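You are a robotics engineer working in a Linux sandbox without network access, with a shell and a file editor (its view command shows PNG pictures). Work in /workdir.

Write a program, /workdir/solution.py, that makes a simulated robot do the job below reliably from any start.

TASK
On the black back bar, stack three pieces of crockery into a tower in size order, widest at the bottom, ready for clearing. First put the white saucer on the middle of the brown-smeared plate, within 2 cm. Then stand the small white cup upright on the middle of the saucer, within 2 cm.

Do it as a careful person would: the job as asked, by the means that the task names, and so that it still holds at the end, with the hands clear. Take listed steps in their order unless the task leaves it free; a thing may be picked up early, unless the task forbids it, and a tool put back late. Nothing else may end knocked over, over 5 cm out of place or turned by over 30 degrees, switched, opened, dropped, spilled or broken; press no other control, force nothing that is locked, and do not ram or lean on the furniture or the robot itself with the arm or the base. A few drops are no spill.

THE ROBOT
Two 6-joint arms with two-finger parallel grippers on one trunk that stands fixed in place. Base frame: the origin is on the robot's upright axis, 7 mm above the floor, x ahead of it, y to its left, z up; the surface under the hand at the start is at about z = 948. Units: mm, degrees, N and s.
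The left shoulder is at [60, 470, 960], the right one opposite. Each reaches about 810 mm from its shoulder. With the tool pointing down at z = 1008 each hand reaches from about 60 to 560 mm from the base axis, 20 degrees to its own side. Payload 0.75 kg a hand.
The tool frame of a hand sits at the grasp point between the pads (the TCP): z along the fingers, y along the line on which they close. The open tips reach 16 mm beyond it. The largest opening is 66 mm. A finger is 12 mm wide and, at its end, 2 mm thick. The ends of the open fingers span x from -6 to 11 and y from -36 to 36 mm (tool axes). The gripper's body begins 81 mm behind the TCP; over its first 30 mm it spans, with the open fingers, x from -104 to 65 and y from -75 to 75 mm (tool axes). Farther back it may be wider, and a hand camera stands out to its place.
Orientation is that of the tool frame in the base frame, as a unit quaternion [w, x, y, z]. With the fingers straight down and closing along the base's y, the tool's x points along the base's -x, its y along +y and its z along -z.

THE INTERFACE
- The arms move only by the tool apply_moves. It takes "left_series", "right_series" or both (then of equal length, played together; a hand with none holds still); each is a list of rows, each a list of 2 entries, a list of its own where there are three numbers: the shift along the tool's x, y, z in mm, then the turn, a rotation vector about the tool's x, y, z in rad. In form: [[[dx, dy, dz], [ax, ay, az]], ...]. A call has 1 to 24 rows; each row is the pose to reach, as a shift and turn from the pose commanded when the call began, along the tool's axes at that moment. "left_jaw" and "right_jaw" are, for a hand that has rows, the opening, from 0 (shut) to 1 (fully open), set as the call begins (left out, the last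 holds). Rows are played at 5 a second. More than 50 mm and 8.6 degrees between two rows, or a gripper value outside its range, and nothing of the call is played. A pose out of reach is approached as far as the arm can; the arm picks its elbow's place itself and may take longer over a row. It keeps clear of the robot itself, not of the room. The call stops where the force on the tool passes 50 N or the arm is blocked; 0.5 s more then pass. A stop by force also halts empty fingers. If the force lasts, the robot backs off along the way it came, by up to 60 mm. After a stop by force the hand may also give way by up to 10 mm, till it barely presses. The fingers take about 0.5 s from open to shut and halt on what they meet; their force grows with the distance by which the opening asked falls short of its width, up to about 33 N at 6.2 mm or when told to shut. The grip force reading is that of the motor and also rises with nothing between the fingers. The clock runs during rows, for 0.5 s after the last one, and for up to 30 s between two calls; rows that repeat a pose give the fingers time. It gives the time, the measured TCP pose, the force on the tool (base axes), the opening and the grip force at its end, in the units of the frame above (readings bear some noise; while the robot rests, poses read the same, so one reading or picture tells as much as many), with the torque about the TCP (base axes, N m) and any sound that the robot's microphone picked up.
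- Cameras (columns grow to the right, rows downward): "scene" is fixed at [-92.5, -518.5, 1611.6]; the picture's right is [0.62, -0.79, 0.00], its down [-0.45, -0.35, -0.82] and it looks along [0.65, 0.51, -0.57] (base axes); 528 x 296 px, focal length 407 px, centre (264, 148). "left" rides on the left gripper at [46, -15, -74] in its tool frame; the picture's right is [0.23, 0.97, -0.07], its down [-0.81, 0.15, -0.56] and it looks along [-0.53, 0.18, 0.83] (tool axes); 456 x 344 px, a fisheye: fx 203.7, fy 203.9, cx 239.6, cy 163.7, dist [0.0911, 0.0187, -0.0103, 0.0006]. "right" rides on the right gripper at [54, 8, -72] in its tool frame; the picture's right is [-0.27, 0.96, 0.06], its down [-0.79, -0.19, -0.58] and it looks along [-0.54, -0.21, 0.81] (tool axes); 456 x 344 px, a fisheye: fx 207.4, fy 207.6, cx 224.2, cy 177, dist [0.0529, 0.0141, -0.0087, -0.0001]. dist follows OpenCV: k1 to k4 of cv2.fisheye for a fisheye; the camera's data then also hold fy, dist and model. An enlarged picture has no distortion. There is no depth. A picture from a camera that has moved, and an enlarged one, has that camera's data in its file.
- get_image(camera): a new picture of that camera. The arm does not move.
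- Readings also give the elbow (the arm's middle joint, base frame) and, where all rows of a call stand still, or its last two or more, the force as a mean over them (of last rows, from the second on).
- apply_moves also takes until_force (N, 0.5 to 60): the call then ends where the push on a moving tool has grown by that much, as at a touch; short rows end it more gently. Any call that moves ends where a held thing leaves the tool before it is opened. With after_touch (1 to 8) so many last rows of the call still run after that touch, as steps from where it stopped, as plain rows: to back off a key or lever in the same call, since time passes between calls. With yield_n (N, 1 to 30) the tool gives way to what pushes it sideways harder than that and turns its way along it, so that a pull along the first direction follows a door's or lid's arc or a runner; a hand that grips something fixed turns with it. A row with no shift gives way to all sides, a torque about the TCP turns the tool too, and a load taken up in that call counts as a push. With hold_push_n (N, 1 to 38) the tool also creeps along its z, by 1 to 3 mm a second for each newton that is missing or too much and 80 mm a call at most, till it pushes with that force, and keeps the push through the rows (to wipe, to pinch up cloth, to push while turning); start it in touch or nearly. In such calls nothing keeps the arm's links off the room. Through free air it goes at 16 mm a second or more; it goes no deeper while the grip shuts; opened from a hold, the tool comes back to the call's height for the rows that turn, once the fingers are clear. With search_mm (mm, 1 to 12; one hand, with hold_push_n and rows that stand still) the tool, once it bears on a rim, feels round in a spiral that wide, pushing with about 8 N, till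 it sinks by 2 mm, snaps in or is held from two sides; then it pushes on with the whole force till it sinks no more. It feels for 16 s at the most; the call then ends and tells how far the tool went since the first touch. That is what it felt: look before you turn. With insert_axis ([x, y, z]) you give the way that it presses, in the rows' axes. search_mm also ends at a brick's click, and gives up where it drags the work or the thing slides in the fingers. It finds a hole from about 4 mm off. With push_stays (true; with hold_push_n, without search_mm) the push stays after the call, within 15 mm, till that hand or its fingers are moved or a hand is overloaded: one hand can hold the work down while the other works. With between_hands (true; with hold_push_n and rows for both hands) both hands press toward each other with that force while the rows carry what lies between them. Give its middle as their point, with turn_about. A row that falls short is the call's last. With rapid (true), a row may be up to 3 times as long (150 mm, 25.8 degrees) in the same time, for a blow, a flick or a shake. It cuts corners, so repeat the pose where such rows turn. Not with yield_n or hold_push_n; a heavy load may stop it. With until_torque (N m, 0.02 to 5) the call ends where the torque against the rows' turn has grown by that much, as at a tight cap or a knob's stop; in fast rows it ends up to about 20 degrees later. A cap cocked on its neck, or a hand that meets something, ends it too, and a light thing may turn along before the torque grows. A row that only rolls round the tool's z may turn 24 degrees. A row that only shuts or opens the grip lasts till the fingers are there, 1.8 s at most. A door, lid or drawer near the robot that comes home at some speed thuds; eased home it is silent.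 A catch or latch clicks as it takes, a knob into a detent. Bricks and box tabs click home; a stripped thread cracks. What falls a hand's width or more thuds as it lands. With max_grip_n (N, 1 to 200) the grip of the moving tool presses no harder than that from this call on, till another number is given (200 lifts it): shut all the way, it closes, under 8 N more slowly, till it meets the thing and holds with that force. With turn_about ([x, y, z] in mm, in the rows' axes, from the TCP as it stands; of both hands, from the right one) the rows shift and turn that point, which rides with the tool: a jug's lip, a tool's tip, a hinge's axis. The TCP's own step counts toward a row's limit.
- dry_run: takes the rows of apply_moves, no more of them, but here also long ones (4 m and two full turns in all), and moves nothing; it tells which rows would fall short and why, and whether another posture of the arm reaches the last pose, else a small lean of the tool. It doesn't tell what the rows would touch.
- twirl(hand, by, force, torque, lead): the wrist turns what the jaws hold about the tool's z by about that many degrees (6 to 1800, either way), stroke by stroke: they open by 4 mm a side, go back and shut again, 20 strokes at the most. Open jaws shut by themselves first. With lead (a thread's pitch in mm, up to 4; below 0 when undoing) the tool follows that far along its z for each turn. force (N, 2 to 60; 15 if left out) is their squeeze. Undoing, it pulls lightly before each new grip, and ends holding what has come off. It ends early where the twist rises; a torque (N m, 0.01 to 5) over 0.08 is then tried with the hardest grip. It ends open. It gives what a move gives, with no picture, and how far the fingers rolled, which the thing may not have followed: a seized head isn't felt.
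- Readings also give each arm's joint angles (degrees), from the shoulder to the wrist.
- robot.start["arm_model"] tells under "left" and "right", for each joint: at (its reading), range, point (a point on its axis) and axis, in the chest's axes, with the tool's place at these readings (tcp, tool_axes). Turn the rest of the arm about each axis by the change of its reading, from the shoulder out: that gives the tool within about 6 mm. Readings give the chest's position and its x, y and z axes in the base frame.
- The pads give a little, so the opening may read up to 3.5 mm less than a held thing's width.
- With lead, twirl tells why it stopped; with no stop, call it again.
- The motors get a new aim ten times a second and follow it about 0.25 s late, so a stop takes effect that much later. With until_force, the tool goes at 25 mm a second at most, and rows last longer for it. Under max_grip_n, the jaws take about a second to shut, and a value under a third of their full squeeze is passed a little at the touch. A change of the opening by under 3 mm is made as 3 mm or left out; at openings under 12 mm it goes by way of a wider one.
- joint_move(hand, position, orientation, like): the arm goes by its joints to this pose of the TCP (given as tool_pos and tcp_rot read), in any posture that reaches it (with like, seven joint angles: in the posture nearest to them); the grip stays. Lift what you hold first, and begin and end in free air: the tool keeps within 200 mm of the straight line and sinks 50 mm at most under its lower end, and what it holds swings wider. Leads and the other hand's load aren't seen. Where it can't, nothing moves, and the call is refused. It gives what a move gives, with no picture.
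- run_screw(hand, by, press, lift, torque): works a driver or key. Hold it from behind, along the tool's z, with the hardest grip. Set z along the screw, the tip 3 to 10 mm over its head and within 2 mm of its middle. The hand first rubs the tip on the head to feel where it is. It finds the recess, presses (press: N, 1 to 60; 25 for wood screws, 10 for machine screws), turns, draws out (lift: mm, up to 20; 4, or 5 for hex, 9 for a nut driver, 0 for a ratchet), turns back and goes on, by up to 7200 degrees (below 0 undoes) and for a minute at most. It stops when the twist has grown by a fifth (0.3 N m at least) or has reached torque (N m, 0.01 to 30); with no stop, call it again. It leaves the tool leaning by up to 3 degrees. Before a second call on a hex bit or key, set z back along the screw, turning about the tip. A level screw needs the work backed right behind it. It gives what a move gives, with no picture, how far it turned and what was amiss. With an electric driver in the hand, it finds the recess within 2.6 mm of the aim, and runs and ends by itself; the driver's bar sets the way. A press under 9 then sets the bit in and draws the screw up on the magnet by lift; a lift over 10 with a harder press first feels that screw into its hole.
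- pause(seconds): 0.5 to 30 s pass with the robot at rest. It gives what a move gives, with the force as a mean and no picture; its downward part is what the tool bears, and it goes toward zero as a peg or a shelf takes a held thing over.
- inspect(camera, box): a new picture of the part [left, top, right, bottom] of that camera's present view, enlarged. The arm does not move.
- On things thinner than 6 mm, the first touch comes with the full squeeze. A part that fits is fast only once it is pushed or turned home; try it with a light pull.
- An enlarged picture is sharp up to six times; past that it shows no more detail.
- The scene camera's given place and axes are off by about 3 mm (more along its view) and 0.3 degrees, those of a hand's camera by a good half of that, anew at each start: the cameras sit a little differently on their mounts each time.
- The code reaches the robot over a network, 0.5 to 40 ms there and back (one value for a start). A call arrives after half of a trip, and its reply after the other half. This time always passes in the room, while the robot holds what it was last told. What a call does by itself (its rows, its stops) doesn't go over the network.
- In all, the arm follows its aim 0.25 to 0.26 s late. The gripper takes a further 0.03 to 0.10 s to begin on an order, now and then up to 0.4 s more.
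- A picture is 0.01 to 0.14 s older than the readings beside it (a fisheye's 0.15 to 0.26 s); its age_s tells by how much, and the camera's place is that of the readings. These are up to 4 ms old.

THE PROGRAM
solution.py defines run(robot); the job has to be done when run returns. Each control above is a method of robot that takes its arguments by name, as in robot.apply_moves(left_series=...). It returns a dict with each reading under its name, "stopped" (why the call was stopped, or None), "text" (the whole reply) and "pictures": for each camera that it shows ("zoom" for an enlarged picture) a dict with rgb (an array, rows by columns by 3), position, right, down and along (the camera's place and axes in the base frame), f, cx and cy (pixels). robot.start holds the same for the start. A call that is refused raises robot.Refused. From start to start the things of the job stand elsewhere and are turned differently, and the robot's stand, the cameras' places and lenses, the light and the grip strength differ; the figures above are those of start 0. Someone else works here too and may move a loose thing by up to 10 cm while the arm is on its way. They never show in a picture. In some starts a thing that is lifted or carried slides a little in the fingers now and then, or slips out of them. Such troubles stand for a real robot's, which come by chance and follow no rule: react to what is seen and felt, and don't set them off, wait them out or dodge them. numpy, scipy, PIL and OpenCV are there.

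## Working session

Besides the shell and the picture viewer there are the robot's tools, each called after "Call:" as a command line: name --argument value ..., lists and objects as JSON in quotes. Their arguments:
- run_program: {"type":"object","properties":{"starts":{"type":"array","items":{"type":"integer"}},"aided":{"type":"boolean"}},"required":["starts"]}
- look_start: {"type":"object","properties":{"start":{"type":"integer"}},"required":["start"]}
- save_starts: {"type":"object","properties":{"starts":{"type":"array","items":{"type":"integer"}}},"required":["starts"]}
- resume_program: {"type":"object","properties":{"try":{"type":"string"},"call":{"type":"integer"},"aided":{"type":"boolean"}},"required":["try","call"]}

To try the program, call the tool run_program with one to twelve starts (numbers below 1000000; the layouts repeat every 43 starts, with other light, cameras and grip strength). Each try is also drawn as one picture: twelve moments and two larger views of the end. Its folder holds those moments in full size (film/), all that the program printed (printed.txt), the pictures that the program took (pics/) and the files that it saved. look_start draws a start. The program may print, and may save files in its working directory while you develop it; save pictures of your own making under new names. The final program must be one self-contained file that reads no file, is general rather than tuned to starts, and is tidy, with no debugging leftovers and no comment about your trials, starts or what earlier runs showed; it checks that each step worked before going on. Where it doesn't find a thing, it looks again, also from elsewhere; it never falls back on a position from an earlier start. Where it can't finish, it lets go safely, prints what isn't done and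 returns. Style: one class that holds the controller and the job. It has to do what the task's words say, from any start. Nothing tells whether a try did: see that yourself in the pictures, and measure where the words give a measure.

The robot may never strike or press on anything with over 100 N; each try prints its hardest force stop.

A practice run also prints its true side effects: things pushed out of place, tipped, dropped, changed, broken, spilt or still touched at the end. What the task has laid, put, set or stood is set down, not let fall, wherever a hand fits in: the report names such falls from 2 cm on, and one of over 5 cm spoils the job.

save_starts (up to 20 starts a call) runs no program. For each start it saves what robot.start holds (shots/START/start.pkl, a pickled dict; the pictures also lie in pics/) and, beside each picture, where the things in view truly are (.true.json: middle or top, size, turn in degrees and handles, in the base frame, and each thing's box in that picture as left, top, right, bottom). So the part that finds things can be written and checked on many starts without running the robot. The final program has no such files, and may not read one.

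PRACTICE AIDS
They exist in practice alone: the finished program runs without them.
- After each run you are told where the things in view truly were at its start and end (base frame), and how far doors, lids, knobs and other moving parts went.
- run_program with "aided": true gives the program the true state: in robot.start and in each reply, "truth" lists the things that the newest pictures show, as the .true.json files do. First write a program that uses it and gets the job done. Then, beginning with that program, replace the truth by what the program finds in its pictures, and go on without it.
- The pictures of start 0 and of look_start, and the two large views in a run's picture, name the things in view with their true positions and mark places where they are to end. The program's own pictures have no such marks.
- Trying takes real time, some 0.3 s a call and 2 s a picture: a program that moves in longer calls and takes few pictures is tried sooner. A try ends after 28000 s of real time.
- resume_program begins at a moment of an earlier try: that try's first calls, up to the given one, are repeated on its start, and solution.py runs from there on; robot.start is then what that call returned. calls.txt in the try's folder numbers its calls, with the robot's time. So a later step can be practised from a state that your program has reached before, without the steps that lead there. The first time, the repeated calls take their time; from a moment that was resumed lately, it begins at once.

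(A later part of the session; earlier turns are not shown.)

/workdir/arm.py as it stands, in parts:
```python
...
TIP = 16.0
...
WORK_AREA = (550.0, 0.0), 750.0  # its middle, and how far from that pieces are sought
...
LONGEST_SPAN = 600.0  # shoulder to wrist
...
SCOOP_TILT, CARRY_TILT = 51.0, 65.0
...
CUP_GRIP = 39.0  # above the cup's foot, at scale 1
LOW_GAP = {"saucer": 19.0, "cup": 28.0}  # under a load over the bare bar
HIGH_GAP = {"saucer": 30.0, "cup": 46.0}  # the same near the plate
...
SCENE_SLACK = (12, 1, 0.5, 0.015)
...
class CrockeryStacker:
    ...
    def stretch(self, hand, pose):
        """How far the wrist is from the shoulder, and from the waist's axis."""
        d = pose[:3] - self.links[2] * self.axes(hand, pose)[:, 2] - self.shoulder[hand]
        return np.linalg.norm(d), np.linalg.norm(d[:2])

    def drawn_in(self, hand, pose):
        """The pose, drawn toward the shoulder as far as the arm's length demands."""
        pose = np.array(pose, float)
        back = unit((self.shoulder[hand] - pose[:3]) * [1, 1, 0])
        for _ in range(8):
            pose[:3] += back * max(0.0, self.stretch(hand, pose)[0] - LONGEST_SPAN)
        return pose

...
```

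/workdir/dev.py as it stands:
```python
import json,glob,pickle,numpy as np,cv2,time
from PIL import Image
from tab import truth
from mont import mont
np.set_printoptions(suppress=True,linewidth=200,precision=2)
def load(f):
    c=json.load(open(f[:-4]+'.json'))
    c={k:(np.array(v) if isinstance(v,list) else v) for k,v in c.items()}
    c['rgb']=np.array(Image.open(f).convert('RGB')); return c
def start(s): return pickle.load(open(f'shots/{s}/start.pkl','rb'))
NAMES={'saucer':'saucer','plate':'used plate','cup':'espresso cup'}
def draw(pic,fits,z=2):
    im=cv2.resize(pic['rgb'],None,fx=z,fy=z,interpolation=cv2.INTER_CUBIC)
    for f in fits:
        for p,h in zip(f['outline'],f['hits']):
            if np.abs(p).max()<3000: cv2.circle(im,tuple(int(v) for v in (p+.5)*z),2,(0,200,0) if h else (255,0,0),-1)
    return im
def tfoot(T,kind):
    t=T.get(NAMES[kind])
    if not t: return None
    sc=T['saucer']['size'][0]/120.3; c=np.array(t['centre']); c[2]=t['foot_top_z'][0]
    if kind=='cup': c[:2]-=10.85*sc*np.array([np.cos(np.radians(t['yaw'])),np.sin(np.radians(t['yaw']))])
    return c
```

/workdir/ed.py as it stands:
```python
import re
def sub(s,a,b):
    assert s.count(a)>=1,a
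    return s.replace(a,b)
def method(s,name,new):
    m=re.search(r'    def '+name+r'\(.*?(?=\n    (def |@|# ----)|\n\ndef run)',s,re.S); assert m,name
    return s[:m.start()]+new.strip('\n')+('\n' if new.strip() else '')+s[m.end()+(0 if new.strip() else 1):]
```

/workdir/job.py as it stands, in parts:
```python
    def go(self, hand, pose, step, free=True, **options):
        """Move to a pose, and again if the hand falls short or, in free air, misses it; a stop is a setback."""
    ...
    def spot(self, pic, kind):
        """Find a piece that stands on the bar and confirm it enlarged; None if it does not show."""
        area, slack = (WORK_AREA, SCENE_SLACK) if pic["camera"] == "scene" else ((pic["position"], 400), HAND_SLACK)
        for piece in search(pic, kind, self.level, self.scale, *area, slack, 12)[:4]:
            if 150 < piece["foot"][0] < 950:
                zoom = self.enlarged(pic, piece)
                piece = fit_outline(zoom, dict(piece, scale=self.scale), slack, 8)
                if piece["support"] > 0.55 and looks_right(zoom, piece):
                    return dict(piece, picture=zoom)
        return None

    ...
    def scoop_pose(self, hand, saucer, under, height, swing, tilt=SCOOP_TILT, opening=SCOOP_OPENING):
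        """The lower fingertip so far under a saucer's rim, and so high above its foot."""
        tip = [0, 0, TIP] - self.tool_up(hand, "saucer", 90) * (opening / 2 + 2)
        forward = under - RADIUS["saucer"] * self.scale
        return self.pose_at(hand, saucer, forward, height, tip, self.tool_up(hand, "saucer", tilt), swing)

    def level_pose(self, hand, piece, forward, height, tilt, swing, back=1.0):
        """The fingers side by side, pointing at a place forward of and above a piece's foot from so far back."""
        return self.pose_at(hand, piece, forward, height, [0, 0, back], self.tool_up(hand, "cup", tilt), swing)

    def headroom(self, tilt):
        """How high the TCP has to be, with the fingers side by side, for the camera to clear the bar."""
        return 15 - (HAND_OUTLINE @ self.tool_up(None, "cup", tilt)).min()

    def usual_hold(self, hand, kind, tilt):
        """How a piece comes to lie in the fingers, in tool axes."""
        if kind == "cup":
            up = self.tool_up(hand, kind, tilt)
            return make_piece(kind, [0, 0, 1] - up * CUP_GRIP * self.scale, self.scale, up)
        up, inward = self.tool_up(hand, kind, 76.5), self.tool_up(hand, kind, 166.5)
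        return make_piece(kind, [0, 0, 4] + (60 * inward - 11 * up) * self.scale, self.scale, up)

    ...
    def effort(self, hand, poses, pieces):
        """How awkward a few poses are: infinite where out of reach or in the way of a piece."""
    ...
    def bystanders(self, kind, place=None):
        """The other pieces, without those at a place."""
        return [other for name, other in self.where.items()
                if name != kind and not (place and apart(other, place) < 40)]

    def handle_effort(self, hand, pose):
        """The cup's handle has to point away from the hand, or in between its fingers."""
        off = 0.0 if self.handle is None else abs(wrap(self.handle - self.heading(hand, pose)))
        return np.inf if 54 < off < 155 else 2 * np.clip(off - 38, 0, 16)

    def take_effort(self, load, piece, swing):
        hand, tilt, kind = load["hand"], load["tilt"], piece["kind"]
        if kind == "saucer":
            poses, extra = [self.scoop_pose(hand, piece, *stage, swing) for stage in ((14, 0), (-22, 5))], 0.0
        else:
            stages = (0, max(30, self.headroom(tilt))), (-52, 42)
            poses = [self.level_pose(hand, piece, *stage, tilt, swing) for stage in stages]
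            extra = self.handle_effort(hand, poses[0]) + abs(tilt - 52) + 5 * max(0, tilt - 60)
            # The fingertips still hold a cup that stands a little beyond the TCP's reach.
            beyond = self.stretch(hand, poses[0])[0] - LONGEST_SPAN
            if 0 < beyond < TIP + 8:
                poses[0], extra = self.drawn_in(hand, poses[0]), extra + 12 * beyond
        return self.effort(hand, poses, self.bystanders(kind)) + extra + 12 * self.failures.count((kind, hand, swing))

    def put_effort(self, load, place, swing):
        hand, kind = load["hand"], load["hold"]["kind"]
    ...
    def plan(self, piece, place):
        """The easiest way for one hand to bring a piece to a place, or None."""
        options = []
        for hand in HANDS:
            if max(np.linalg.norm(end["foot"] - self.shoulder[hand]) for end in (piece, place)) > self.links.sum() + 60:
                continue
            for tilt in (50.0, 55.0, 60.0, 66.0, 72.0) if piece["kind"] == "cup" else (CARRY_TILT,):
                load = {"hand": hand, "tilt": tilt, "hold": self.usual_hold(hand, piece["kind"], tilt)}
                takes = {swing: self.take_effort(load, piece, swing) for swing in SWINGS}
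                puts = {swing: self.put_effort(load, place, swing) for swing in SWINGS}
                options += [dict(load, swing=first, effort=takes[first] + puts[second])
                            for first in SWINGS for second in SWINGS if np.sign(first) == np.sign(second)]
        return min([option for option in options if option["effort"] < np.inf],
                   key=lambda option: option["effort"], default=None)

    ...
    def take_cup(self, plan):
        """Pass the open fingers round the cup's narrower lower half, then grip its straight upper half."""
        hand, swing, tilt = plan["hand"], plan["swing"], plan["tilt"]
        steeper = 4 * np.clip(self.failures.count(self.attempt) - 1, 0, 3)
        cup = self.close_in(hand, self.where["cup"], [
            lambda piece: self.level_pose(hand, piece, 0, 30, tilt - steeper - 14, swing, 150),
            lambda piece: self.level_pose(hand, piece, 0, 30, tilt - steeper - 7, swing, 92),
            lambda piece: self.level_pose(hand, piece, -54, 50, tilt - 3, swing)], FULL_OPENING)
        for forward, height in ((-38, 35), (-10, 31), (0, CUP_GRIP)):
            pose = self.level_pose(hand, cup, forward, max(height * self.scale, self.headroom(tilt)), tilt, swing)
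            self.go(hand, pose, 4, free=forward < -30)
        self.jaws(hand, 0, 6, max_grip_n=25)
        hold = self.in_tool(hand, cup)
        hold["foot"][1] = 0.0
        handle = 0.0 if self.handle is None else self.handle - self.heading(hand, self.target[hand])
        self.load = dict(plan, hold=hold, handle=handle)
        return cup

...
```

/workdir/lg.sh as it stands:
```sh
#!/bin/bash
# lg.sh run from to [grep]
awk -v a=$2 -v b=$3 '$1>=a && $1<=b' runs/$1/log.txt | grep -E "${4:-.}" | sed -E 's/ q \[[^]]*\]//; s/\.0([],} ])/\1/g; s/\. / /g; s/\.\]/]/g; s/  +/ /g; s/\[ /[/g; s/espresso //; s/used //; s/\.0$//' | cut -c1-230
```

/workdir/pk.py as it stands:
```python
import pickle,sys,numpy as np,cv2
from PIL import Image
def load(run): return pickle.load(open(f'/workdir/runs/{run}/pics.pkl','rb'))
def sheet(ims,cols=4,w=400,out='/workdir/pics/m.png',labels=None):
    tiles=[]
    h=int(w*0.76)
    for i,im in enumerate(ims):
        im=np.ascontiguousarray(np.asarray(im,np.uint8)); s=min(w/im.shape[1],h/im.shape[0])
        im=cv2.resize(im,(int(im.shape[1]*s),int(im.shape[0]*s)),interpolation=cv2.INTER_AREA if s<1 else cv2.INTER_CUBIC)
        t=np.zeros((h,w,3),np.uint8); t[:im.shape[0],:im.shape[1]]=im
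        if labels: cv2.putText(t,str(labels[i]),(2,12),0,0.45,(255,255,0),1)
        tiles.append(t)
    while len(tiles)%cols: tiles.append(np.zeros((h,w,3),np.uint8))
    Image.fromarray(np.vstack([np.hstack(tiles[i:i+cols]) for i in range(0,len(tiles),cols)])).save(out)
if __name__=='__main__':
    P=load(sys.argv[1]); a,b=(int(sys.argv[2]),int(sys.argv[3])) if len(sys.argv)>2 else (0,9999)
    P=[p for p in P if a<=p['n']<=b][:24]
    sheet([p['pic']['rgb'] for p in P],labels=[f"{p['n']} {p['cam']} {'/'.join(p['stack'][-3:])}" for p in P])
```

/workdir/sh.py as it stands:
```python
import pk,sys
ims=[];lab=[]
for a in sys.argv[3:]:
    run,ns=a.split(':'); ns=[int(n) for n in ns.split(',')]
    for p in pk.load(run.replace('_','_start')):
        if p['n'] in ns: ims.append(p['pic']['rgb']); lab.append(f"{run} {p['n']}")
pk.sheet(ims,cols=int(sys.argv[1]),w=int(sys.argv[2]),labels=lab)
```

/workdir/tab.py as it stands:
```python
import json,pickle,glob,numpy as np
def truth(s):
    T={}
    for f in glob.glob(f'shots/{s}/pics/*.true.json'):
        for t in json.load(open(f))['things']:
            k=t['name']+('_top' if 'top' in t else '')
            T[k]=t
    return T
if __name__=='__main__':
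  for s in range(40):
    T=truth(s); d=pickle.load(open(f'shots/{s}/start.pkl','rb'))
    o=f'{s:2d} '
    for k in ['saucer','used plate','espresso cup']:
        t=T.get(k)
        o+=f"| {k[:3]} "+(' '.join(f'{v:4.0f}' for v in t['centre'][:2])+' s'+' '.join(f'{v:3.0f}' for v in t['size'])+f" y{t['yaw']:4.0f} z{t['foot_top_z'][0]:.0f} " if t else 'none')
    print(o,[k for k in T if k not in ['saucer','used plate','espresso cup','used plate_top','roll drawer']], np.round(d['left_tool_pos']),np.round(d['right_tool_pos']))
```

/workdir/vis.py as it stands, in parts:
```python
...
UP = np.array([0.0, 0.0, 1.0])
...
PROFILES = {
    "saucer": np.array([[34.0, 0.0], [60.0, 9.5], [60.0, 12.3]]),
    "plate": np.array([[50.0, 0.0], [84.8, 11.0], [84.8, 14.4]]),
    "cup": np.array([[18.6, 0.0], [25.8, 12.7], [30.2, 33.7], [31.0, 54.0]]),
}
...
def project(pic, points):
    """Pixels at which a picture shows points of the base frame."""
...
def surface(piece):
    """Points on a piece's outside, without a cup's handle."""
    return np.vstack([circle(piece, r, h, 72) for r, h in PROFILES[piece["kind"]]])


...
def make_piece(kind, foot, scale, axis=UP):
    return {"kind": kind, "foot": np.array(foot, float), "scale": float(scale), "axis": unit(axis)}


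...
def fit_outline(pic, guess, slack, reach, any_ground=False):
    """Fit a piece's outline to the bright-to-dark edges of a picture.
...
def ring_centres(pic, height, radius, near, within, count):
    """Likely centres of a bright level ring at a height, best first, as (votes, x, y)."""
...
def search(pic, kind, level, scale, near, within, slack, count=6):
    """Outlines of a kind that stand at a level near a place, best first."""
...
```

View /workdir/pics/m.png

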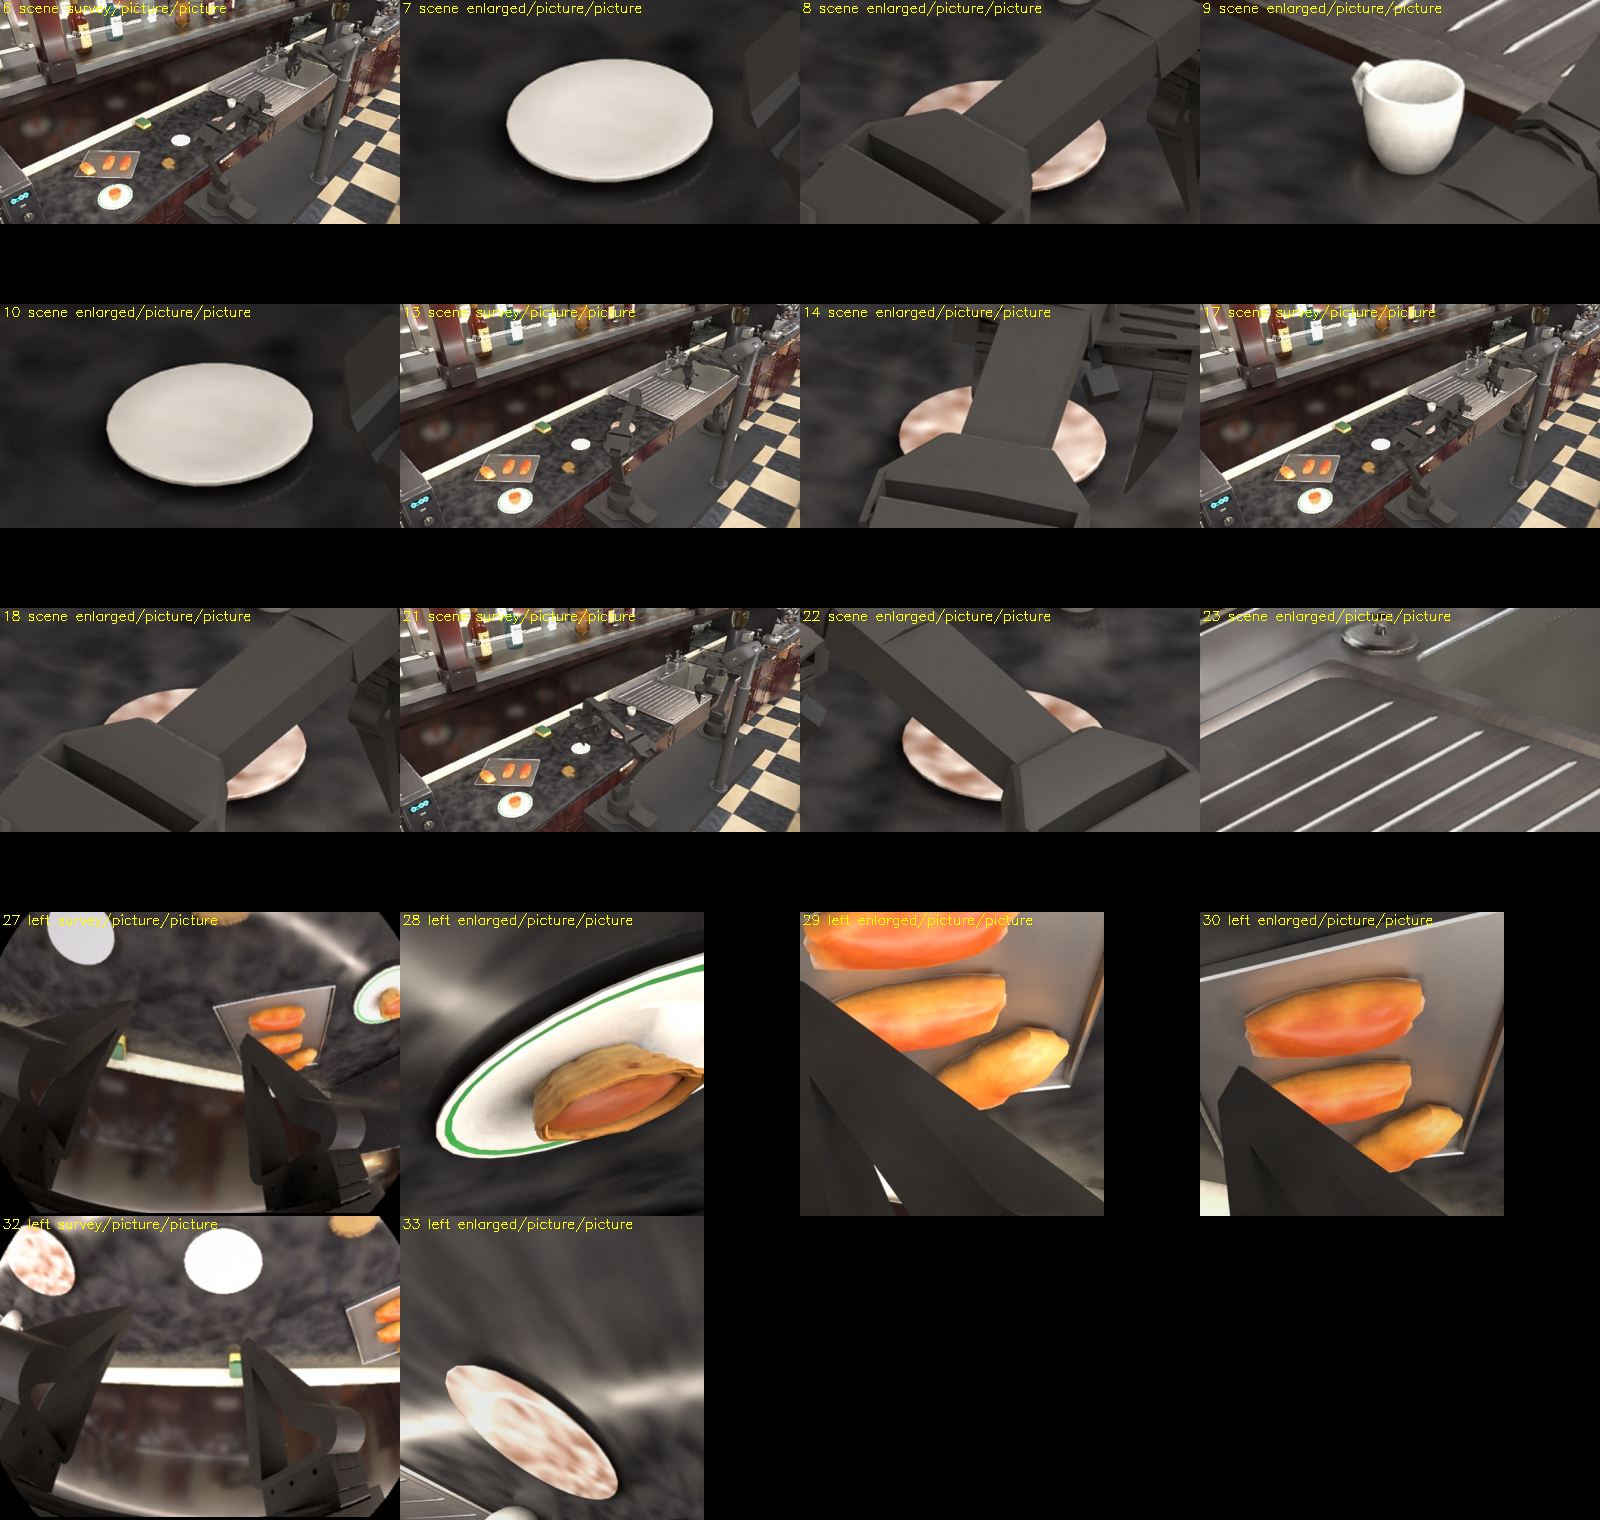

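Call:
run_program --starts '[8636,8637,8638,8639,8640,8641,8642,12905,12907,12921,12927,12938]'

```text
start 8636: the program ran to its end; ended at 146 s after 126 calls; force stops 0; side effects: none; picture: runs/041_start8636/film.png
truly, at the start (base frame, mm): saucer middle [400.0, 455.0, 859.0], turned -7.0 degrees; used plate top [400.0, 156.0, 859.0], turned 83.0 degrees; espresso cup middle [554.0, 8.0, 877.0], turned 16.0 degrees; used plate middle [400.0, 156.0, 859.0], turned -97.0 degrees; roll drawer middle [449.0, 192.0, 726.0], slid to 0.0 (shut 0.0, open 331.0); sponge middle [631.0, 468.0, 868.0]
truly, at the end (base frame, mm): saucer middle [406.0, 147.0, 865.0], turned -9.0 degrees; used plate top [400.0, 156.0, 859.0], turned 83.0 degrees; espresso cup middle [415.0, 151.0, 890.0], turned 32.0 degrees; used plate middle [400.0, 156.0, 859.0], turned -97.0 degrees
truly, parts that move: roll drawer slides from 0 (shut) to 331 (open) mm: 0 at the start, 0 to 0 on the way, 0 at the end

start 8637: the program ran to its end; ended at 153 s after 127 calls; force stops 0; side effects: none; picture: runs/041_start8637/film.png
truly, at the start (base frame, mm): saucer middle [478.0, 246.0, 837.0], turned -99.0 degrees; used plate top [413.0, 3.0, 837.0], turned -129.0 degrees; espresso cup middle [654.0, -73.0, 855.0], turned -3.0 degrees; used plate middle [413.0, 3.0, 837.0], turned 51.0 degrees; sponge middle [731.0, 326.0, 846.0]
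truly, at the end (base frame, mm): saucer middle [417.0, 1.0, 843.0], turned -125.0 degrees; used plate top [412.0, 5.0, 837.0], turned -129.0 degrees; espresso cup middle [423.0, 11.0, 868.0], turned 18.0 degrees

start 8638: the program ran to its end; ended at 152 s after 126 calls; force stops 0; side effects: none; picture: runs/041_start8638/film.png
truly, at the start (base frame, mm): saucer middle [547.0, 169.0, 920.0], turned -88.0 degrees; used plate top [381.0, -15.0, 921.0], turned -99.0 degrees; espresso cup middle [670.0, -75.0, 940.0], turned 1.0 degrees; used plate middle [381.0, -15.0, 921.0], turned 81.0 degrees; chicken pie middle [387.0, 1003.0, 939.0], turned 5.0 degrees; pie plate middle [387.0, 1003.0, 921.0], turned 5.0 degrees; sausage roll middle [689.0, 832.0, 935.0], turned 5.0 degrees; sausage roll middle [682.0, 924.0, 935.0], turned 5.0 degrees
truly, at the end (base frame, mm): saucer middle [387.0, -20.0, 927.0], turned -116.0 degrees; used plate top [381.0, -15.0, 921.0], turned -100.0 degrees; espresso cup middle [395.0, -16.0, 954.0], turned 22.0 degrees; roll drawer middle [455.0, 309.0, 775.0], slid to 0.0 (shut 0.0, open 361.0)
truly, parts that move: roll drawer slides from 0 (shut) to 361 (open) mm: 0 at the start, 0 to 0 on the way, 0 at the end

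start 8639: the program ran to its end; ended at 298 s after 239 calls; force stops 0; side effects: none; picture: runs/041_start8639/film.png
truly, at the start (base frame, mm): saucer middle [577.0, 158.0, 867.0], turned 4.0 degrees; used plate top [590.0, -72.0, 868.0], turned 32.0 degrees; espresso cup middle [624.0, -309.0, 886.0], turned -15.0 degrees; chicken pie middle [526.0, 589.0, 885.0], turned -44.0 degrees; pie plate middle [526.0, 589.0, 868.0], turned -44.0 degrees; microwave start button middle [605.0, 908.0, 908.0], slid to -0.0 (shut 0.0, open 2.0); used plate middle [590.0, -72.0, 868.0], turned -148.0 degrees; card drawer middle [583.0, 891.0, 732.0], slid to 0.0 (shut 0.0, open 336.0)
truly, at the end (base frame, mm): saucer middle [591.0, -71.0, 874.0], turned -4.0 degrees; used plate top [589.0, -70.0, 868.0], turned 31.0 degrees; espresso cup middle [598.0, -69.0, 899.0], turned 6.0 degrees
truly, parts that move: microwave start button slides from 0 (shut) to 2 (open) mm: -0 at the start, -0 to -0 on the way, -0 at the end; card drawer slides from 0 (shut) to 336 (open) mm: 0 at the start, 0 to 0 on the way, 0 at the end; roll drawer slides from 0 (shut) to 336 (open) mm: 0 at the start, 0 to 0 on the way, 0 at the end
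Looking again: the saucer has been moved.

start 8640: the program ran to its end; ended at 235 s after 178 calls; force stops 0; side effects: none; picture: runs/041_start8640/film.png
truly, at the start (base frame, mm): saucer middle [490.0, 157.0, 854.0], turned 170.0 degrees; used plate top [342.0, -119.0, 855.0], turned -28.0 degrees; espresso cup middle [412.0, -322.0, 873.0], turned -1.0 degrees; used plate middle [342.0, -119.0, 855.0], turned 152.0 degrees; roll drawer middle [417.0, 70.0, 722.0], slid to 0.0 (shut 0.0, open 330.0)
truly, at the end (base frame, mm): saucer middle [347.0, -126.0, 861.0], turned 135.0 degrees; used plate top [344.0, -122.0, 855.0], turned -28.0 degrees; espresso cup middle [356.0, -121.0, 886.0], turned 24.0 degrees
truly, parts that move: roll drawer slides from 0 (shut) to 330 (open) mm: 0 at the start, 0 to 0 on the way, 0 at the end

start 8641: the program ran to its end; ended at 148 s after 128 calls; force stops 0; side effects: none; picture: runs/041_start8641/film.png
truly, at the start (base frame, mm): saucer middle [580.0, 253.0, 871.0], turned 90.0 degrees; used plate top [425.0, -5.0, 872.0], turned 136.0 degrees; espresso cup middle [727.0, -216.0, 890.0], turned 22.0 degrees; chicken pie middle [352.0, 755.0, 889.0], turned -22.0 degrees; pie plate middle [352.0, 755.0, 872.0], turned -22.0 degrees; used plate middle [425.0, -5.0, 872.0], turned -44.0 degrees; sausage roll middle [576.0, 646.0, 885.0], turned -8.0 degrees; sausage roll middle [587.0, 730.0, 885.0], turned -8.0 degrees; savoury tray middle [576.0, 646.0, 871.0], turned -8.0 degrees; sausage roll middle [564.0, 562.0, 885.0], turned -8.0 degrees; microwave time dial middle [328.0, 1100.0, 1017.0], turned to -0.0 degrees (shut 0.0, open 330.0);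 microwave start button middle [339.0, 1080.0, 913.0], slid to -0.0 (shut 0.0, open 2.0); microwave stop button middle [334.0, 1122.0, 913.0], slid to -0.0 (shut 0.0, open 2.0); roll drawer middle [427.0, 99.0, 735.0], slid to 0.0 (shut 0.0, open 340.0)
truly, at the end (base frame, mm): saucer middle [431.0, -8.0, 878.0], turned 57.0 degrees; used plate top [425.0, -4.0, 872.0], turned 136.0 degrees; espresso cup middle [435.0, 1.0, 904.0], turned 50.0 degrees
truly, parts that move: microwave time dial turns from 0 (shut) to 330 (open) degrees: -0 at the start, -0 to -0 on the way, -0 at the end; microwave start button slides from 0 (shut) to 2 (open) mm: -0 at the start, -0 to -0 on the way, -0 at the end; microwave stop button slides from 0 (shut) to 2 (open) mm: -0 at the start, -0 to -0 on the way, -0 at the end; roll drawer slides from 0 (shut) to 340 (open) mm: 0 at the start, 0 to 0 on the way, 0 at the end

start 8642: the program ran to its end; ended at 164 s after 137 calls; force stops 0; side effects: none; picture: runs/041_start8642/film.png
truly, at the start (base frame, mm): saucer middle [571.0, 127.0, 836.0], turned 41.0 degrees; used plate top [610.0, -117.0, 837.0], turned 7.0 degrees; espresso cup middle [587.0, -256.0, 855.0], turned -9.0 degrees; chicken pie middle [406.0, 585.0, 854.0], turned -3.0 degrees; pie plate middle [406.0, 585.0, 837.0], turned -3.0 degrees; microwave stop button middle [451.0, 949.0, 877.0], slid to -0.0 (shut 0.0, open 2.0); used plate middle [610.0, -117.0, 837.0], turned -173.0 degrees; roll drawer middle [385.0, -42.0, 705.0], slid to 0.0 (shut 0.0, open 329.0); card drawer middle [429.0, 890.0, 705.0], slid to 0.0 (shut 0.0, open 329.0); sausage roll middle [713.0, 564.0, 850.0], turned 1.0 degrees; sausage roll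 middle [714.0, 481.0, 850.0], turned 1.0 degrees; savoury tray middle [714.0, 481.0, 837.0], turned 1.0 degrees
truly, at the end (base frame, mm): saucer middle [612.0, -117.0, 843.0], turned 13.0 degrees; used plate top [610.0, -117.0, 837.0], turned 7.0 degrees; espresso cup middle [620.0, -113.0, 868.0], turned 8.0 degrees
truly, parts that move: microwave stop button slides from 0 (shut) to 2 (open) mm: -0 at the start, -0 to -0 on the way, -0 at the end; roll drawer slides from 0 (shut) to 329 (open) mm: 0 at the start, 0 to 0 on the way, 0 at the end; card drawer slides from 0 (shut) to 329 (open) mm: 0 at the start, 0 to 0 on the way, 0 at the end
Looking again: the cup is not where it was.

start 12905: the program ran to its end; ended at 149 s after 126 calls; force stops 0; side effects: none; picture: runs/041_start12905/film.png
truly, at the start (base frame, mm): saucer middle [638.0, 564.0, 963.0], turned 77.0 degrees; used plate top [602.0, 289.0, 964.0], turned 72.0 degrees; espresso cup middle [706.0, 123.0, 984.0], turned -13.0 degrees
truly, at the end (base frame, mm): saucer middle [592.0, 293.0, 970.0], turned 52.0 degrees; used plate top [599.0, 290.0, 964.0], turned 71.0 degrees; espresso cup middle [600.0, 295.0, 999.0], turned -1.0 degrees
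truly, parts that move: roll drawer slides from 0 (shut) to 376 (open) mm: 63.3 at the start, 63.3 to 63.3 on the way, 63.3 at the end

start 12907: the program ran to its end; ended at 153 s after 132 calls; force stops 0; side effects: none; picture: runs/041_start12907/film.png
truly, at the start (base frame, mm): saucer middle [421.0, 137.0, 926.0], turned 24.0 degrees; used plate top [523.0, -139.0, 927.0], turned 55.0 degrees; espresso cup middle [712.0, -130.0, 947.0], turned 6.0 degrees; used plate middle [523.0, -139.0, 927.0], turned -125.0 degrees; roll drawer middle [437.0, 237.0, 781.0], slid to 61.1 (shut 0.0, open 362.0)
truly, at the end (base frame, mm): saucer middle [558.0, -114.0, 933.0], turned -6.0 degrees; used plate top [549.0, -122.0, 927.0], turned 56.0 degrees; espresso cup middle [561.0, -117.0, 961.0], turned 5.0 degrees; roll drawer middle [437.0, 237.0, 781.0], slid to 61.1 (shut 0.0, open 362.0)
truly, parts that move: roll drawer slides from 0 (shut) to 362 (open) mm: 61.1 at the start, 61.1 to 61.1 on the way, 61.1 at the end
Looking again: the cup has been moved.

start 12921: the program ran to its end; ended at 140 s after 121 calls; force stops 0; side effects: none; picture: runs/041_start12921/film.png
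truly, at the start (base frame, mm): saucer middle [520.0, -146.0, 965.0], turned -76.0 degrees; used plate top [610.0, -434.0, 966.0], turned 43.0 degrees; espresso cup middle [781.0, -624.0, 986.0], turned -5.0 degrees; used plate middle [610.0, -434.0, 966.0], turned -137.0 degrees; chicken pie middle [583.0, 440.0, 985.0], turned -6.0 degrees; pie plate middle [583.0, 440.0, 966.0], turned -6.0 degrees; roll drawer middle [515.0, -282.0, 815.0], slid to 0.0 (shut 0.0, open 375.0)
truly, at the end (base frame, mm): saucer middle [622.0, -431.0, 972.0], turned -110.0 degrees; used plate top [610.0, -434.0, 966.0], turned 43.0 degrees; espresso cup middle [632.0, -432.0, 1001.0], turned 11.0 degrees; chicken pie middle [583.0, 440.0, 985.0], turned -6.0 degrees; pie plate middle [583.0, 440.0, 966.0], turned -6.0 degrees; used plate middle [610.0, -434.0, 966.0], turned -137.0 degrees
truly, parts that move: roll drawer slides from 0 (shut) to 375 (open) mm: 0 at the start, 0 to 0 on the way, 0 at the end

start 12927: the program ran to its end; ended at 164 s after 139 calls; force stops 0; side effects: none; picture: runs/041_start12927/film.png
truly, at the start (base frame, mm): saucer middle [569.0, 237.0, 941.0], turned -117.0 degrees; used plate top [417.0, -137.0, 942.0], turned -61.0 degrees; espresso cup middle [743.0, -214.0, 962.0], turned 20.0 degrees; used plate middle [417.0, -137.0, 942.0], turned 119.0 degrees; roll drawer middle [492.0, 164.0, 795.0], slid to 0.0 (shut 0.0, open 366.0)
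truly, at the end (base frame, mm): saucer middle [416.0, -139.0, 948.0], turned -157.0 degrees; used plate top [418.0, -137.0, 942.0], turned -61.0 degrees; espresso cup middle [423.0, -130.0, 976.0], turned 41.0 degrees; used plate middle [418.0, -137.0, 942.0], turned 119.0 degrees
truly, parts that move: roll drawer slides from 0 (shut) to 366 (open) mm: 0 at the start, 0 to 0 on the way, 0 at the end
Looking again: the cup has been moved.

start 12938: the program ran to its end; ended at 157 s after 127 calls; force stops 0; side effects: none; picture: runs/041_start12938/film.png
truly, at the start (base frame, mm): saucer middle [547.0, 169.0, 920.0], turned -88.0 degrees; used plate top [381.0, -15.0, 921.0], turned -99.0 degrees; espresso cup middle [670.0, -75.0, 940.0], turned 1.0 degrees; used plate middle [381.0, -15.0, 921.0], turned 81.0 degrees; chicken pie middle [388.0, 1003.0, 939.0], turned 5.0 degrees; pie plate middle [388.0, 1003.0, 921.0], turned 5.0 degrees; sausage roll middle [689.0, 831.0, 935.0], turned 5.0 degrees; sausage roll middle [682.0, 923.0, 935.0], turned 5.0 degrees
truly, at the end (base frame, mm): saucer middle [388.0, -21.0, 927.0], turned -105.0 degrees; used plate top [381.0, -15.0, 921.0], turned -99.0 degrees; espresso cup middle [396.0, -15.0, 954.0], turned 22.0 degrees; roll drawer middle [455.0, 309.0, 775.0], slid to 0.0 (shut 0.0, open 361.0)
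truly, parts that move: roll drawer slides from 0 (shut) to 361 (open) mm: 0 at the start, 0 to 0 on the way, 0 at the end
```

```bash
cd /workdir && ./lg.sh 041_start12907 0 300 'PRINT|SLID|TEXT|SURVEY|touch|jaws|PLAN|track' | cut -c1-210; ./lg.sh 041_start12907 82 100 'mv' | cut -c1-120; echo; ./lg.sh 041_start8639 0 300 'PRINT|SLID|TEXT|SURVEY|PLAN' | cut -c1-210
```

```text
9 SURVEY level 914.1 scale 0.982 handle 5 {'plate': [517, -142, 914], 'cup': [696, -135, 913], 'saucer': [415, 133, 914]} {}
9 PLAN saucer {'hand': 'right', 'tilt': 65, 'swing': 0, 'effort': 0}
13 track saucer [413.3 142.6 918.9] skew [-1.2 0 4.8] sup 0.98
15 track saucer [410 142.8 918.9] skew [-1 0 5] sup 1
19 track close saucer [408.5 144.4 918.5] [0 0]
27 touch -1.8
32 jaws 0 7.9
50 track plate [508.3 -119.2 920.1] skew [-0.9 0 4.5] sup 0.58
59 touch 4.9
60 jaws 22 22.1
66 touch 9.3
74 SURVEY level 917.5 scale 0.976 handle 5 {'plate': [517, -137, 917], 'cup': [694, -130, 916], 'saucer': [522, -133, 925]} {'saucer': [5, 4, 7]}
74 PLAN cup {'hand': 'right', 'tilt': 50, 'swing': 0, 'effort': 22.8761154692858}
76 track cup [698 -139 918.9] skew [-0 0.2 7.7] sup 0.97
78 track cup [693.3 -38.1 917.8] skew [0 0.2 6.8] sup 0.23
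78 PRINT Looking again: the cup has been moved.
82 SURVEY level 917.5 scale 0.976 handle 5 {'plate': [517, -137, 917], 'cup': [685, -38, 917], 'saucer': [522, -133, 924]} {'saucer': [5, 4, 7]}
82 PLAN cup {'hand': 'right', 'tilt': 60, 'swing': 0, 'effort': 74.57566737718915}
85 track cup [686.5 -40.4 917.5] skew [-0 0.2 5.9] sup 0.97
87 track cup [682.1 -32.3 915.4] skew [-0 0.9 5.8] sup 1
89 track close cup [678.2 -29.3 916.6] [0 0]
93 jaws 0 55.7
113 track plate [535.7 -106.1 917.6] skew [0 -0.7 3.7] sup 0.14
116 track plate [537.5 -109 917.2] skew [0 -0.8 4 ] sup 0.08
125 touch 14
126 jaws 66 65.8
132 SURVEY level 917.5 scale 0.976 handle 7 {'plate': [542, -120, 917], 'saucer': [551, -112, 924], 'cup': [543, -119, 931]} {'saucer': [9, 8, 7], 'cup': [1, 1, 14]}
83 mv r [596 -99 1051 46 -0 0] e [0.5 -1.4 -4.8] F [-19 -15 -7] w 66
84 mv r [596 -99 1051 46 -0 0] e [0.9 -0.3 -1 ] F [-20 -15 -8] w 66
86 mv r [626 -82 1003 53 -0 0] e [-1.3 1.4 -3.2] F [-2 -1 5] w 66
88 mv r [637 -64 966 57 -0 0] e [0.5 -0.5 1.1] F [2 1 5] w 66
90 mv r [647 -52 951 60 -0 0] e [0.5 1 0 ] F [-18 -15 2] w 66
91 mv r [669 -36 947 60 -0 0] e [-1.2 1.4 2.9] F [-24 -18 1] w 66
92 mv r [677 -30 955 60 -0 0] e [-1.6 1 -4.3] F [-29 -20 -1] w 66
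94 mv r [677 -30 979 59 -0 0] e [-0.9 1.1 -6.1] F [-1 -0 -10] w 55.7
95 mv r [677 -30 979 59 -0 0] e [-0.7 1.1 -1.5] F [1 1 -8] w 55.7
97 mv r [635 -56 998 61 -1 0] e [0.5 0.6 4.6] F [23 18 -1] w 55.7
98 mv r [635 -56 998 61 -1 0] e [0.4 0.9 -2.7] F [3 3 6] w 55.7
100 mv r [600 -78 998 61 -0 0] e [2.1 0.2 0.6] F [20 12 -2] w 55.7

42 SURVEY level 853.8 scale 0.918 handle None {'plate': [600, -80, 854], 'saucer': [587, 151, 854], 'cup': [620, -285, 844]} {}
42 PLAN saucer {'hand': 'left', 'tilt': 65, 'swing': 0, 'effort': 12.703051953048544}
46 PRINT Looking again: the saucer has been moved.
92 SURVEY level 854.6 scale 0.917 handle None {'plate': [599, -79, 854], 'saucer': [504, 177, 854], 'cup': [613, -313, 864]} {}
92 PLAN saucer {'hand': 'left', 'tilt': 65, 'swing': 0, 'effort': 23.916863981118922}
115 hold [1.6 1.4 56.4] [0.02 -0.98 -0.2 ] 1 SLID
194 SURVEY level 854.6 scale 0.917 handle None {'plate': [598, -77, 854], 'saucer': [600, -77, 861], 'cup': [620, -284, 844]} {'saucer': [2, -0, 6]}
194 PLAN cup {'hand': 'right', 'tilt': 50, 'swing': 0, 'effort': 2}
239 SURVEY level 854.6 scale 0.917 handle 37 {'plate': [598, -77, 854], 'saucer': [600, -77, 861], 'cup': [597, -77, 868]} {'saucer': [2, 0, 7], 'cup': [-1, -0, 13]}
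```

View /workdir/runs/041_start12907/film.png

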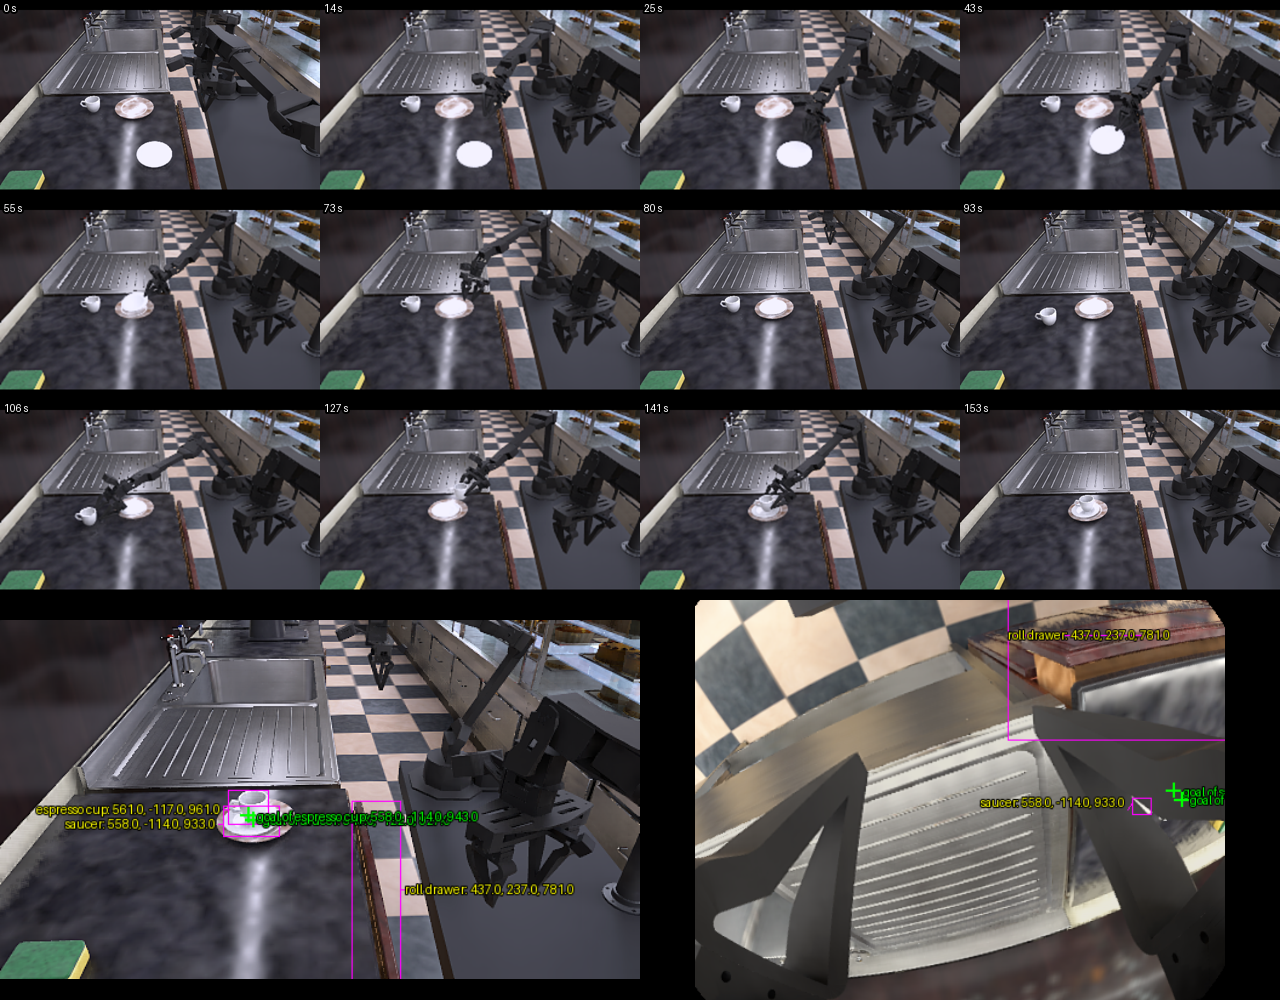

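```bash
cd /workdir && cp job.py job_v6.py && cp arm.py arm_v6.py && cp vis.py vis_v6.py && python3 - <<'E'
from ed import *
s=open('job.py').read()
s=method(s,'headroom','''
    def cup_way(self, load, cup, swing):
        """The open fingers pass round the cup's narrower lower half, then rise to its straight upper half."""
        return [self.level_pose(load["hand"], cup, ahead, max(height * self.scale, load["floor"]), load["tilt"], swing)
                for ahead, height in ((-38, 35), (-10, 31), (0, CUP_GRIP))]
''')
s=method(s,'take_effort','''
    def take_effort(self, load, piece, swing):
        hand, tilt, kind = load["hand"], load["tilt"], piece["kind"]
        extra = 12 * self.failures.count((kind, hand, swing))
        if kind == "saucer":
            poses = [self.scoop_pose(hand, piece, *stage, swing) for stage in ((-22, 5), (-4, 0), (14, 0))]
        else:
            poses = [self.level_pose(hand, piece, -54, 46, tilt, swing)] + self.cup_way(load, piece, swing)
            extra += self.handle_effort(hand, poses[-1]) + abs(tilt - 52) + 5 * max(0, tilt - 60) + 0.1 * load["floor"]
            # The fingertips still hold a cup that stands a little beyond the TCP's reach.
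            beyond = self.stretch(hand, poses[-1])[0] - LONGEST_SPAN
            if 0 < beyond < TIP + 8:
                poses, extra = [self.drawn_in(hand, pose) for pose in poses], extra + 0.6 * beyond ** 2
        return self.effort(hand, poses, self.bystanders(kind)) + extra
''')
s=sub(s,'''            for tilt in (50.0, 55.0, 60.0, 66.0, 72.0) if piece["kind"] == "cup" else (CARRY_TILT,):
                load = {"hand": hand, "tilt": tilt, "hold": self.usual_hold(hand, piece["kind"], tilt)}
''','''            for tilt, floor in CUP_APPROACHES if piece["kind"] == "cup" else [(CARRY_TILT, 0)]:
                load = {"hand": hand, "tilt": tilt, "floor": floor, "hold": self.usual_hold(hand, piece["kind"], tilt)}
''')
s=sub(s,'''        """Pass the open fingers round the cup's narrower lower half, then grip its straight upper half."""
''','''        """Grip the cup by its sides; after repeated setbacks, look at it from higher up."""
''')
s=sub(s,'''        for forward, height in ((-38, 35), (-10, 31), (0, CUP_GRIP)):
            pose = self.level_pose(hand, cup, forward, max(height * self.scale, self.headroom(tilt)), tilt, swing)
            self.go(hand, pose, 4, free=forward < -30)
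''','''        for number, pose in enumerate(self.cup_way(plan, cup, swing)):
            self.go(hand, pose, 4, free=number == 0)
''')
open('job.py','w').write(s)
s=open('arm.py').read()
s=sub(s,'''LOW_GAP = {''','''# Tilt of the hand and least height of its TCP; a flat hand reaches farther, but its camera hangs lower.
CUP_APPROACHES = (50, 0), (55, 0), (55, 39), (60, 0), (60, 44), (66, 32), (72, 41)
LOW_GAP = {''')
open('arm.py','w').write(s)
E
grep -n headroom job.py arm.py
cat > t47.py <<'E'
from dev import *
import sys
def build(*f):
    g={}; exec(''.join(open(x).read() for x in f),g); return g
N=build('vis.py','arm.py','job.py'); O=build('vis_v6.py','arm_v6.py','job_v6.py'); globals().update({k:N[k] for k in ('make_piece','UP','moved')})
class R: pass
def P(p): return p and (p['hand'][0],int(p['tilt']),p.get('floor',''),p['swing'],round(p['effort']))
for s in list(range(40))+[107]:
    T=truth(s%100); r=R(); r.start=start(s%100)
    if s==18: T['used plate']=dict(centre=[489.,98,985],foot_top_z=[977,0])
    if s==5: T['used plate']=dict(centre=[602.,289,964],foot_top_z=[957,0])
    o=[]
    for G in (O,N):
        c=G['CrockeryStacker'](r)
        c.scale=T['saucer']['size'][0]/120.3; c.level=T['saucer']['foot_top_z'][0]; c.handle=T['espresso cup']['yaw']
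        W=c.where={k:make_piece(k,tfoot(T,k),c.scale) for k in NAMES}
        if s==107: W['cup']['foot'][:2]=691,-40
        a=c.plan(W['saucer'],W['plate']); W['saucer']=dict(W['saucer'],foot=W['plate']['foot']+7*UP)
        t=time.time(); b=c.plan(W['cup'],W['plate']); t=time.time()-t
        c.handle+=20; W['cup']=dict(W['cup'],foot=W['plate']['foot']+14*UP); d=c.plan(W['cup'],W['plate'])
        o.append([P(a),P(b),P(d)])
    diff=[(i,x,y) for i,(x,y) in enumerate(zip(*o)) if not x or not y or (x[0],x[1],x[3])!=(y[0],y[1],y[3]) or y[2]]
    if diff: print(s,diff,round(t,1))
E
python3 t47.py; python3 sh.py 2 700 041_8639:5,6
```

```text
5 [(1, ('l', 60, '', 0, 27), ('l', 55, 39, 0, 29))] 0.5
7 [(1, ('r', 50, '', 0, 28), ('r', 55, 39, 0, 30))] 0.5
107 [(1, ('r', 60, '', 0, 67), ('r', 60, 44, 0, 68))] 0.9
```

View /workdir/pics/m.png

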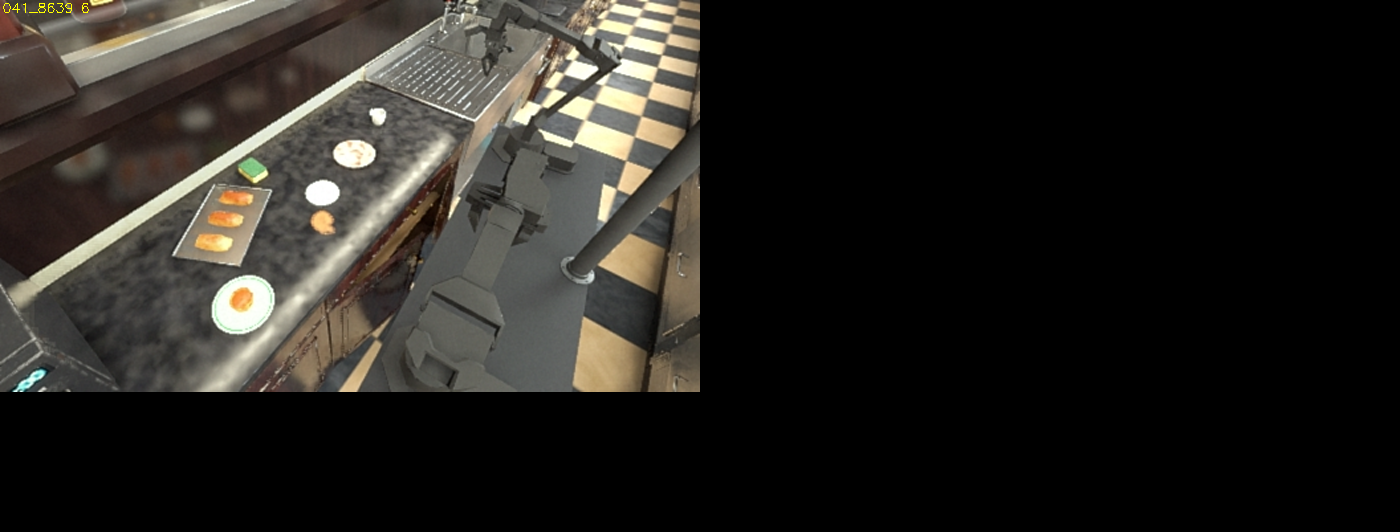

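```bash
cd /workdir && cat > t48.py <<'E'
from dev import *
import pk,ast,re,sys,os
exec(open('vis.py').read()+open('arm.py').read()+open('job.py').read())
if not os.path.exists('sc.pkl'):
  out=[]
  for d in sorted(sum([glob.glob(f'runs/{a}*_start*/pics.pkl') for a in ('015','016','017','018','019','02','032','039','04')],[])):
    run=d[5:-9]
    l=next((l for l in open(d[:-8]+'log.txt') if 'SURVEY level' in l),None)
    if not l: continue
    w,t=[ast.literal_eval(x) for x in re.findall(r'\{[^}]*\}',l)]
    if 'cup' not in w or t: continue
    p=next(p for p in pk.load(run) if p['cam']=='scene' and not p['zoom'])
    out.append((run,float(l.split()[3]),float(l.split()[5]),w,{k:(np.array(v,float) if isinstance(v,list) else v) for k,v in p['pic'].items()}))
  pickle.dump(out,open('sc.pkl','wb'))
D=pickle.load(open('sc.pkl','rb'))
if __name__=='__main__':
  print(len(D))
  for run,level,scale,w,pic in D:
    radius,top=PROFILES['cup'][-1]*scale
    C=ring_centres(pic,level+top,radius,*WORK_AREA,200)
    d=[np.hypot(x-w['cup'][0],y-w['cup'][1]) for _,x,y in C]; i=next((i for i in range(len(d)) if d[i]<45),None)
    f=fit_outline(pic,make_piece('cup',[*C[i][1:],level],scale),SCENE_SLACK,.25*radius+3) if i is not None else None
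    if i is None or i>3 or f['support']<.62: print(run,'rank',i,'of',len(C),i is not None and (round(d[i]),round(C[i][0],3),round(f['support'],2)),'px',np.ptp(project(pic,surface(make_piece('cup',w['cup'],scale))),axis=0).round())
E
python3 t48.py
```

```text
98
015_start33 rank 0 of 200 (8, np.float64(0.293), np.float64(0.6)) px [17. 19.]
019_start76 rank 84 of 200 (43, np.float64(0.133), np.float64(0.25)) px [20. 22.]
032_start4332 rank 5 of 200 (3, np.float64(0.221), np.float64(0.88)) px [14. 16.]
032_start4340 rank 0 of 200 (25, np.float64(0.332), np.float64(0.14)) px [18. 20.]
040_start8633 rank 1 of 200 (43, np.float64(0.243), np.float64(0.35)) px [16. 19.]
041_start8639 rank 16 of 200 (36, np.float64(0.208), np.float64(0.85)) px [10. 12.]
041_start8640 rank 0 of 200 (19, np.float64(0.288), np.float64(0.17)) px [18. 20.]
041_start8642 rank 4 of 200 (2, np.float64(0.288), np.float64(0.88)) px [11. 13.]
```

```bash
cd /workdir && sed -i 's/\*area, slack, 12)\[:4\]/*area, slack, 24)[:4]/' job.py && grep -n "slack, 24" job.py; sed -n 77,83p runs/041_start12907/calls.txt; cat vis.py arm.py job.py dbg.py > solution.py; python3 - <<'E'
from t48 import *
ts=[]
for run,level,scale,w,pic in D:
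    t=time.time(); S=search(pic,'cup',level,scale,*WORK_AREA,SCENE_SLACK,24); ts.append(time.time()-t)
    i=next((i for i,p in enumerate(S) if np.hypot(*(p['foot']-w['cup'])[:2])<45),None)
    if i!=0: print(run,i,[round(float(p['support']),2) for p in S])
print(np.mean(ts))
E
```

```text
127:        for piece in search(pic, kind, self.level, self.scale, *area, slack, 24)[:4]:
77 88.1 s apply_moves
78 88.1 s get_image
79 93.2 s apply_moves
80 93.2 s get_image
81 93.5 s inspect
82 94.0 s inspect
83 99.0 s apply_moves
019_start76 None []
032_start4340 None []
041_start8640 None []
0.6744718284023051
```

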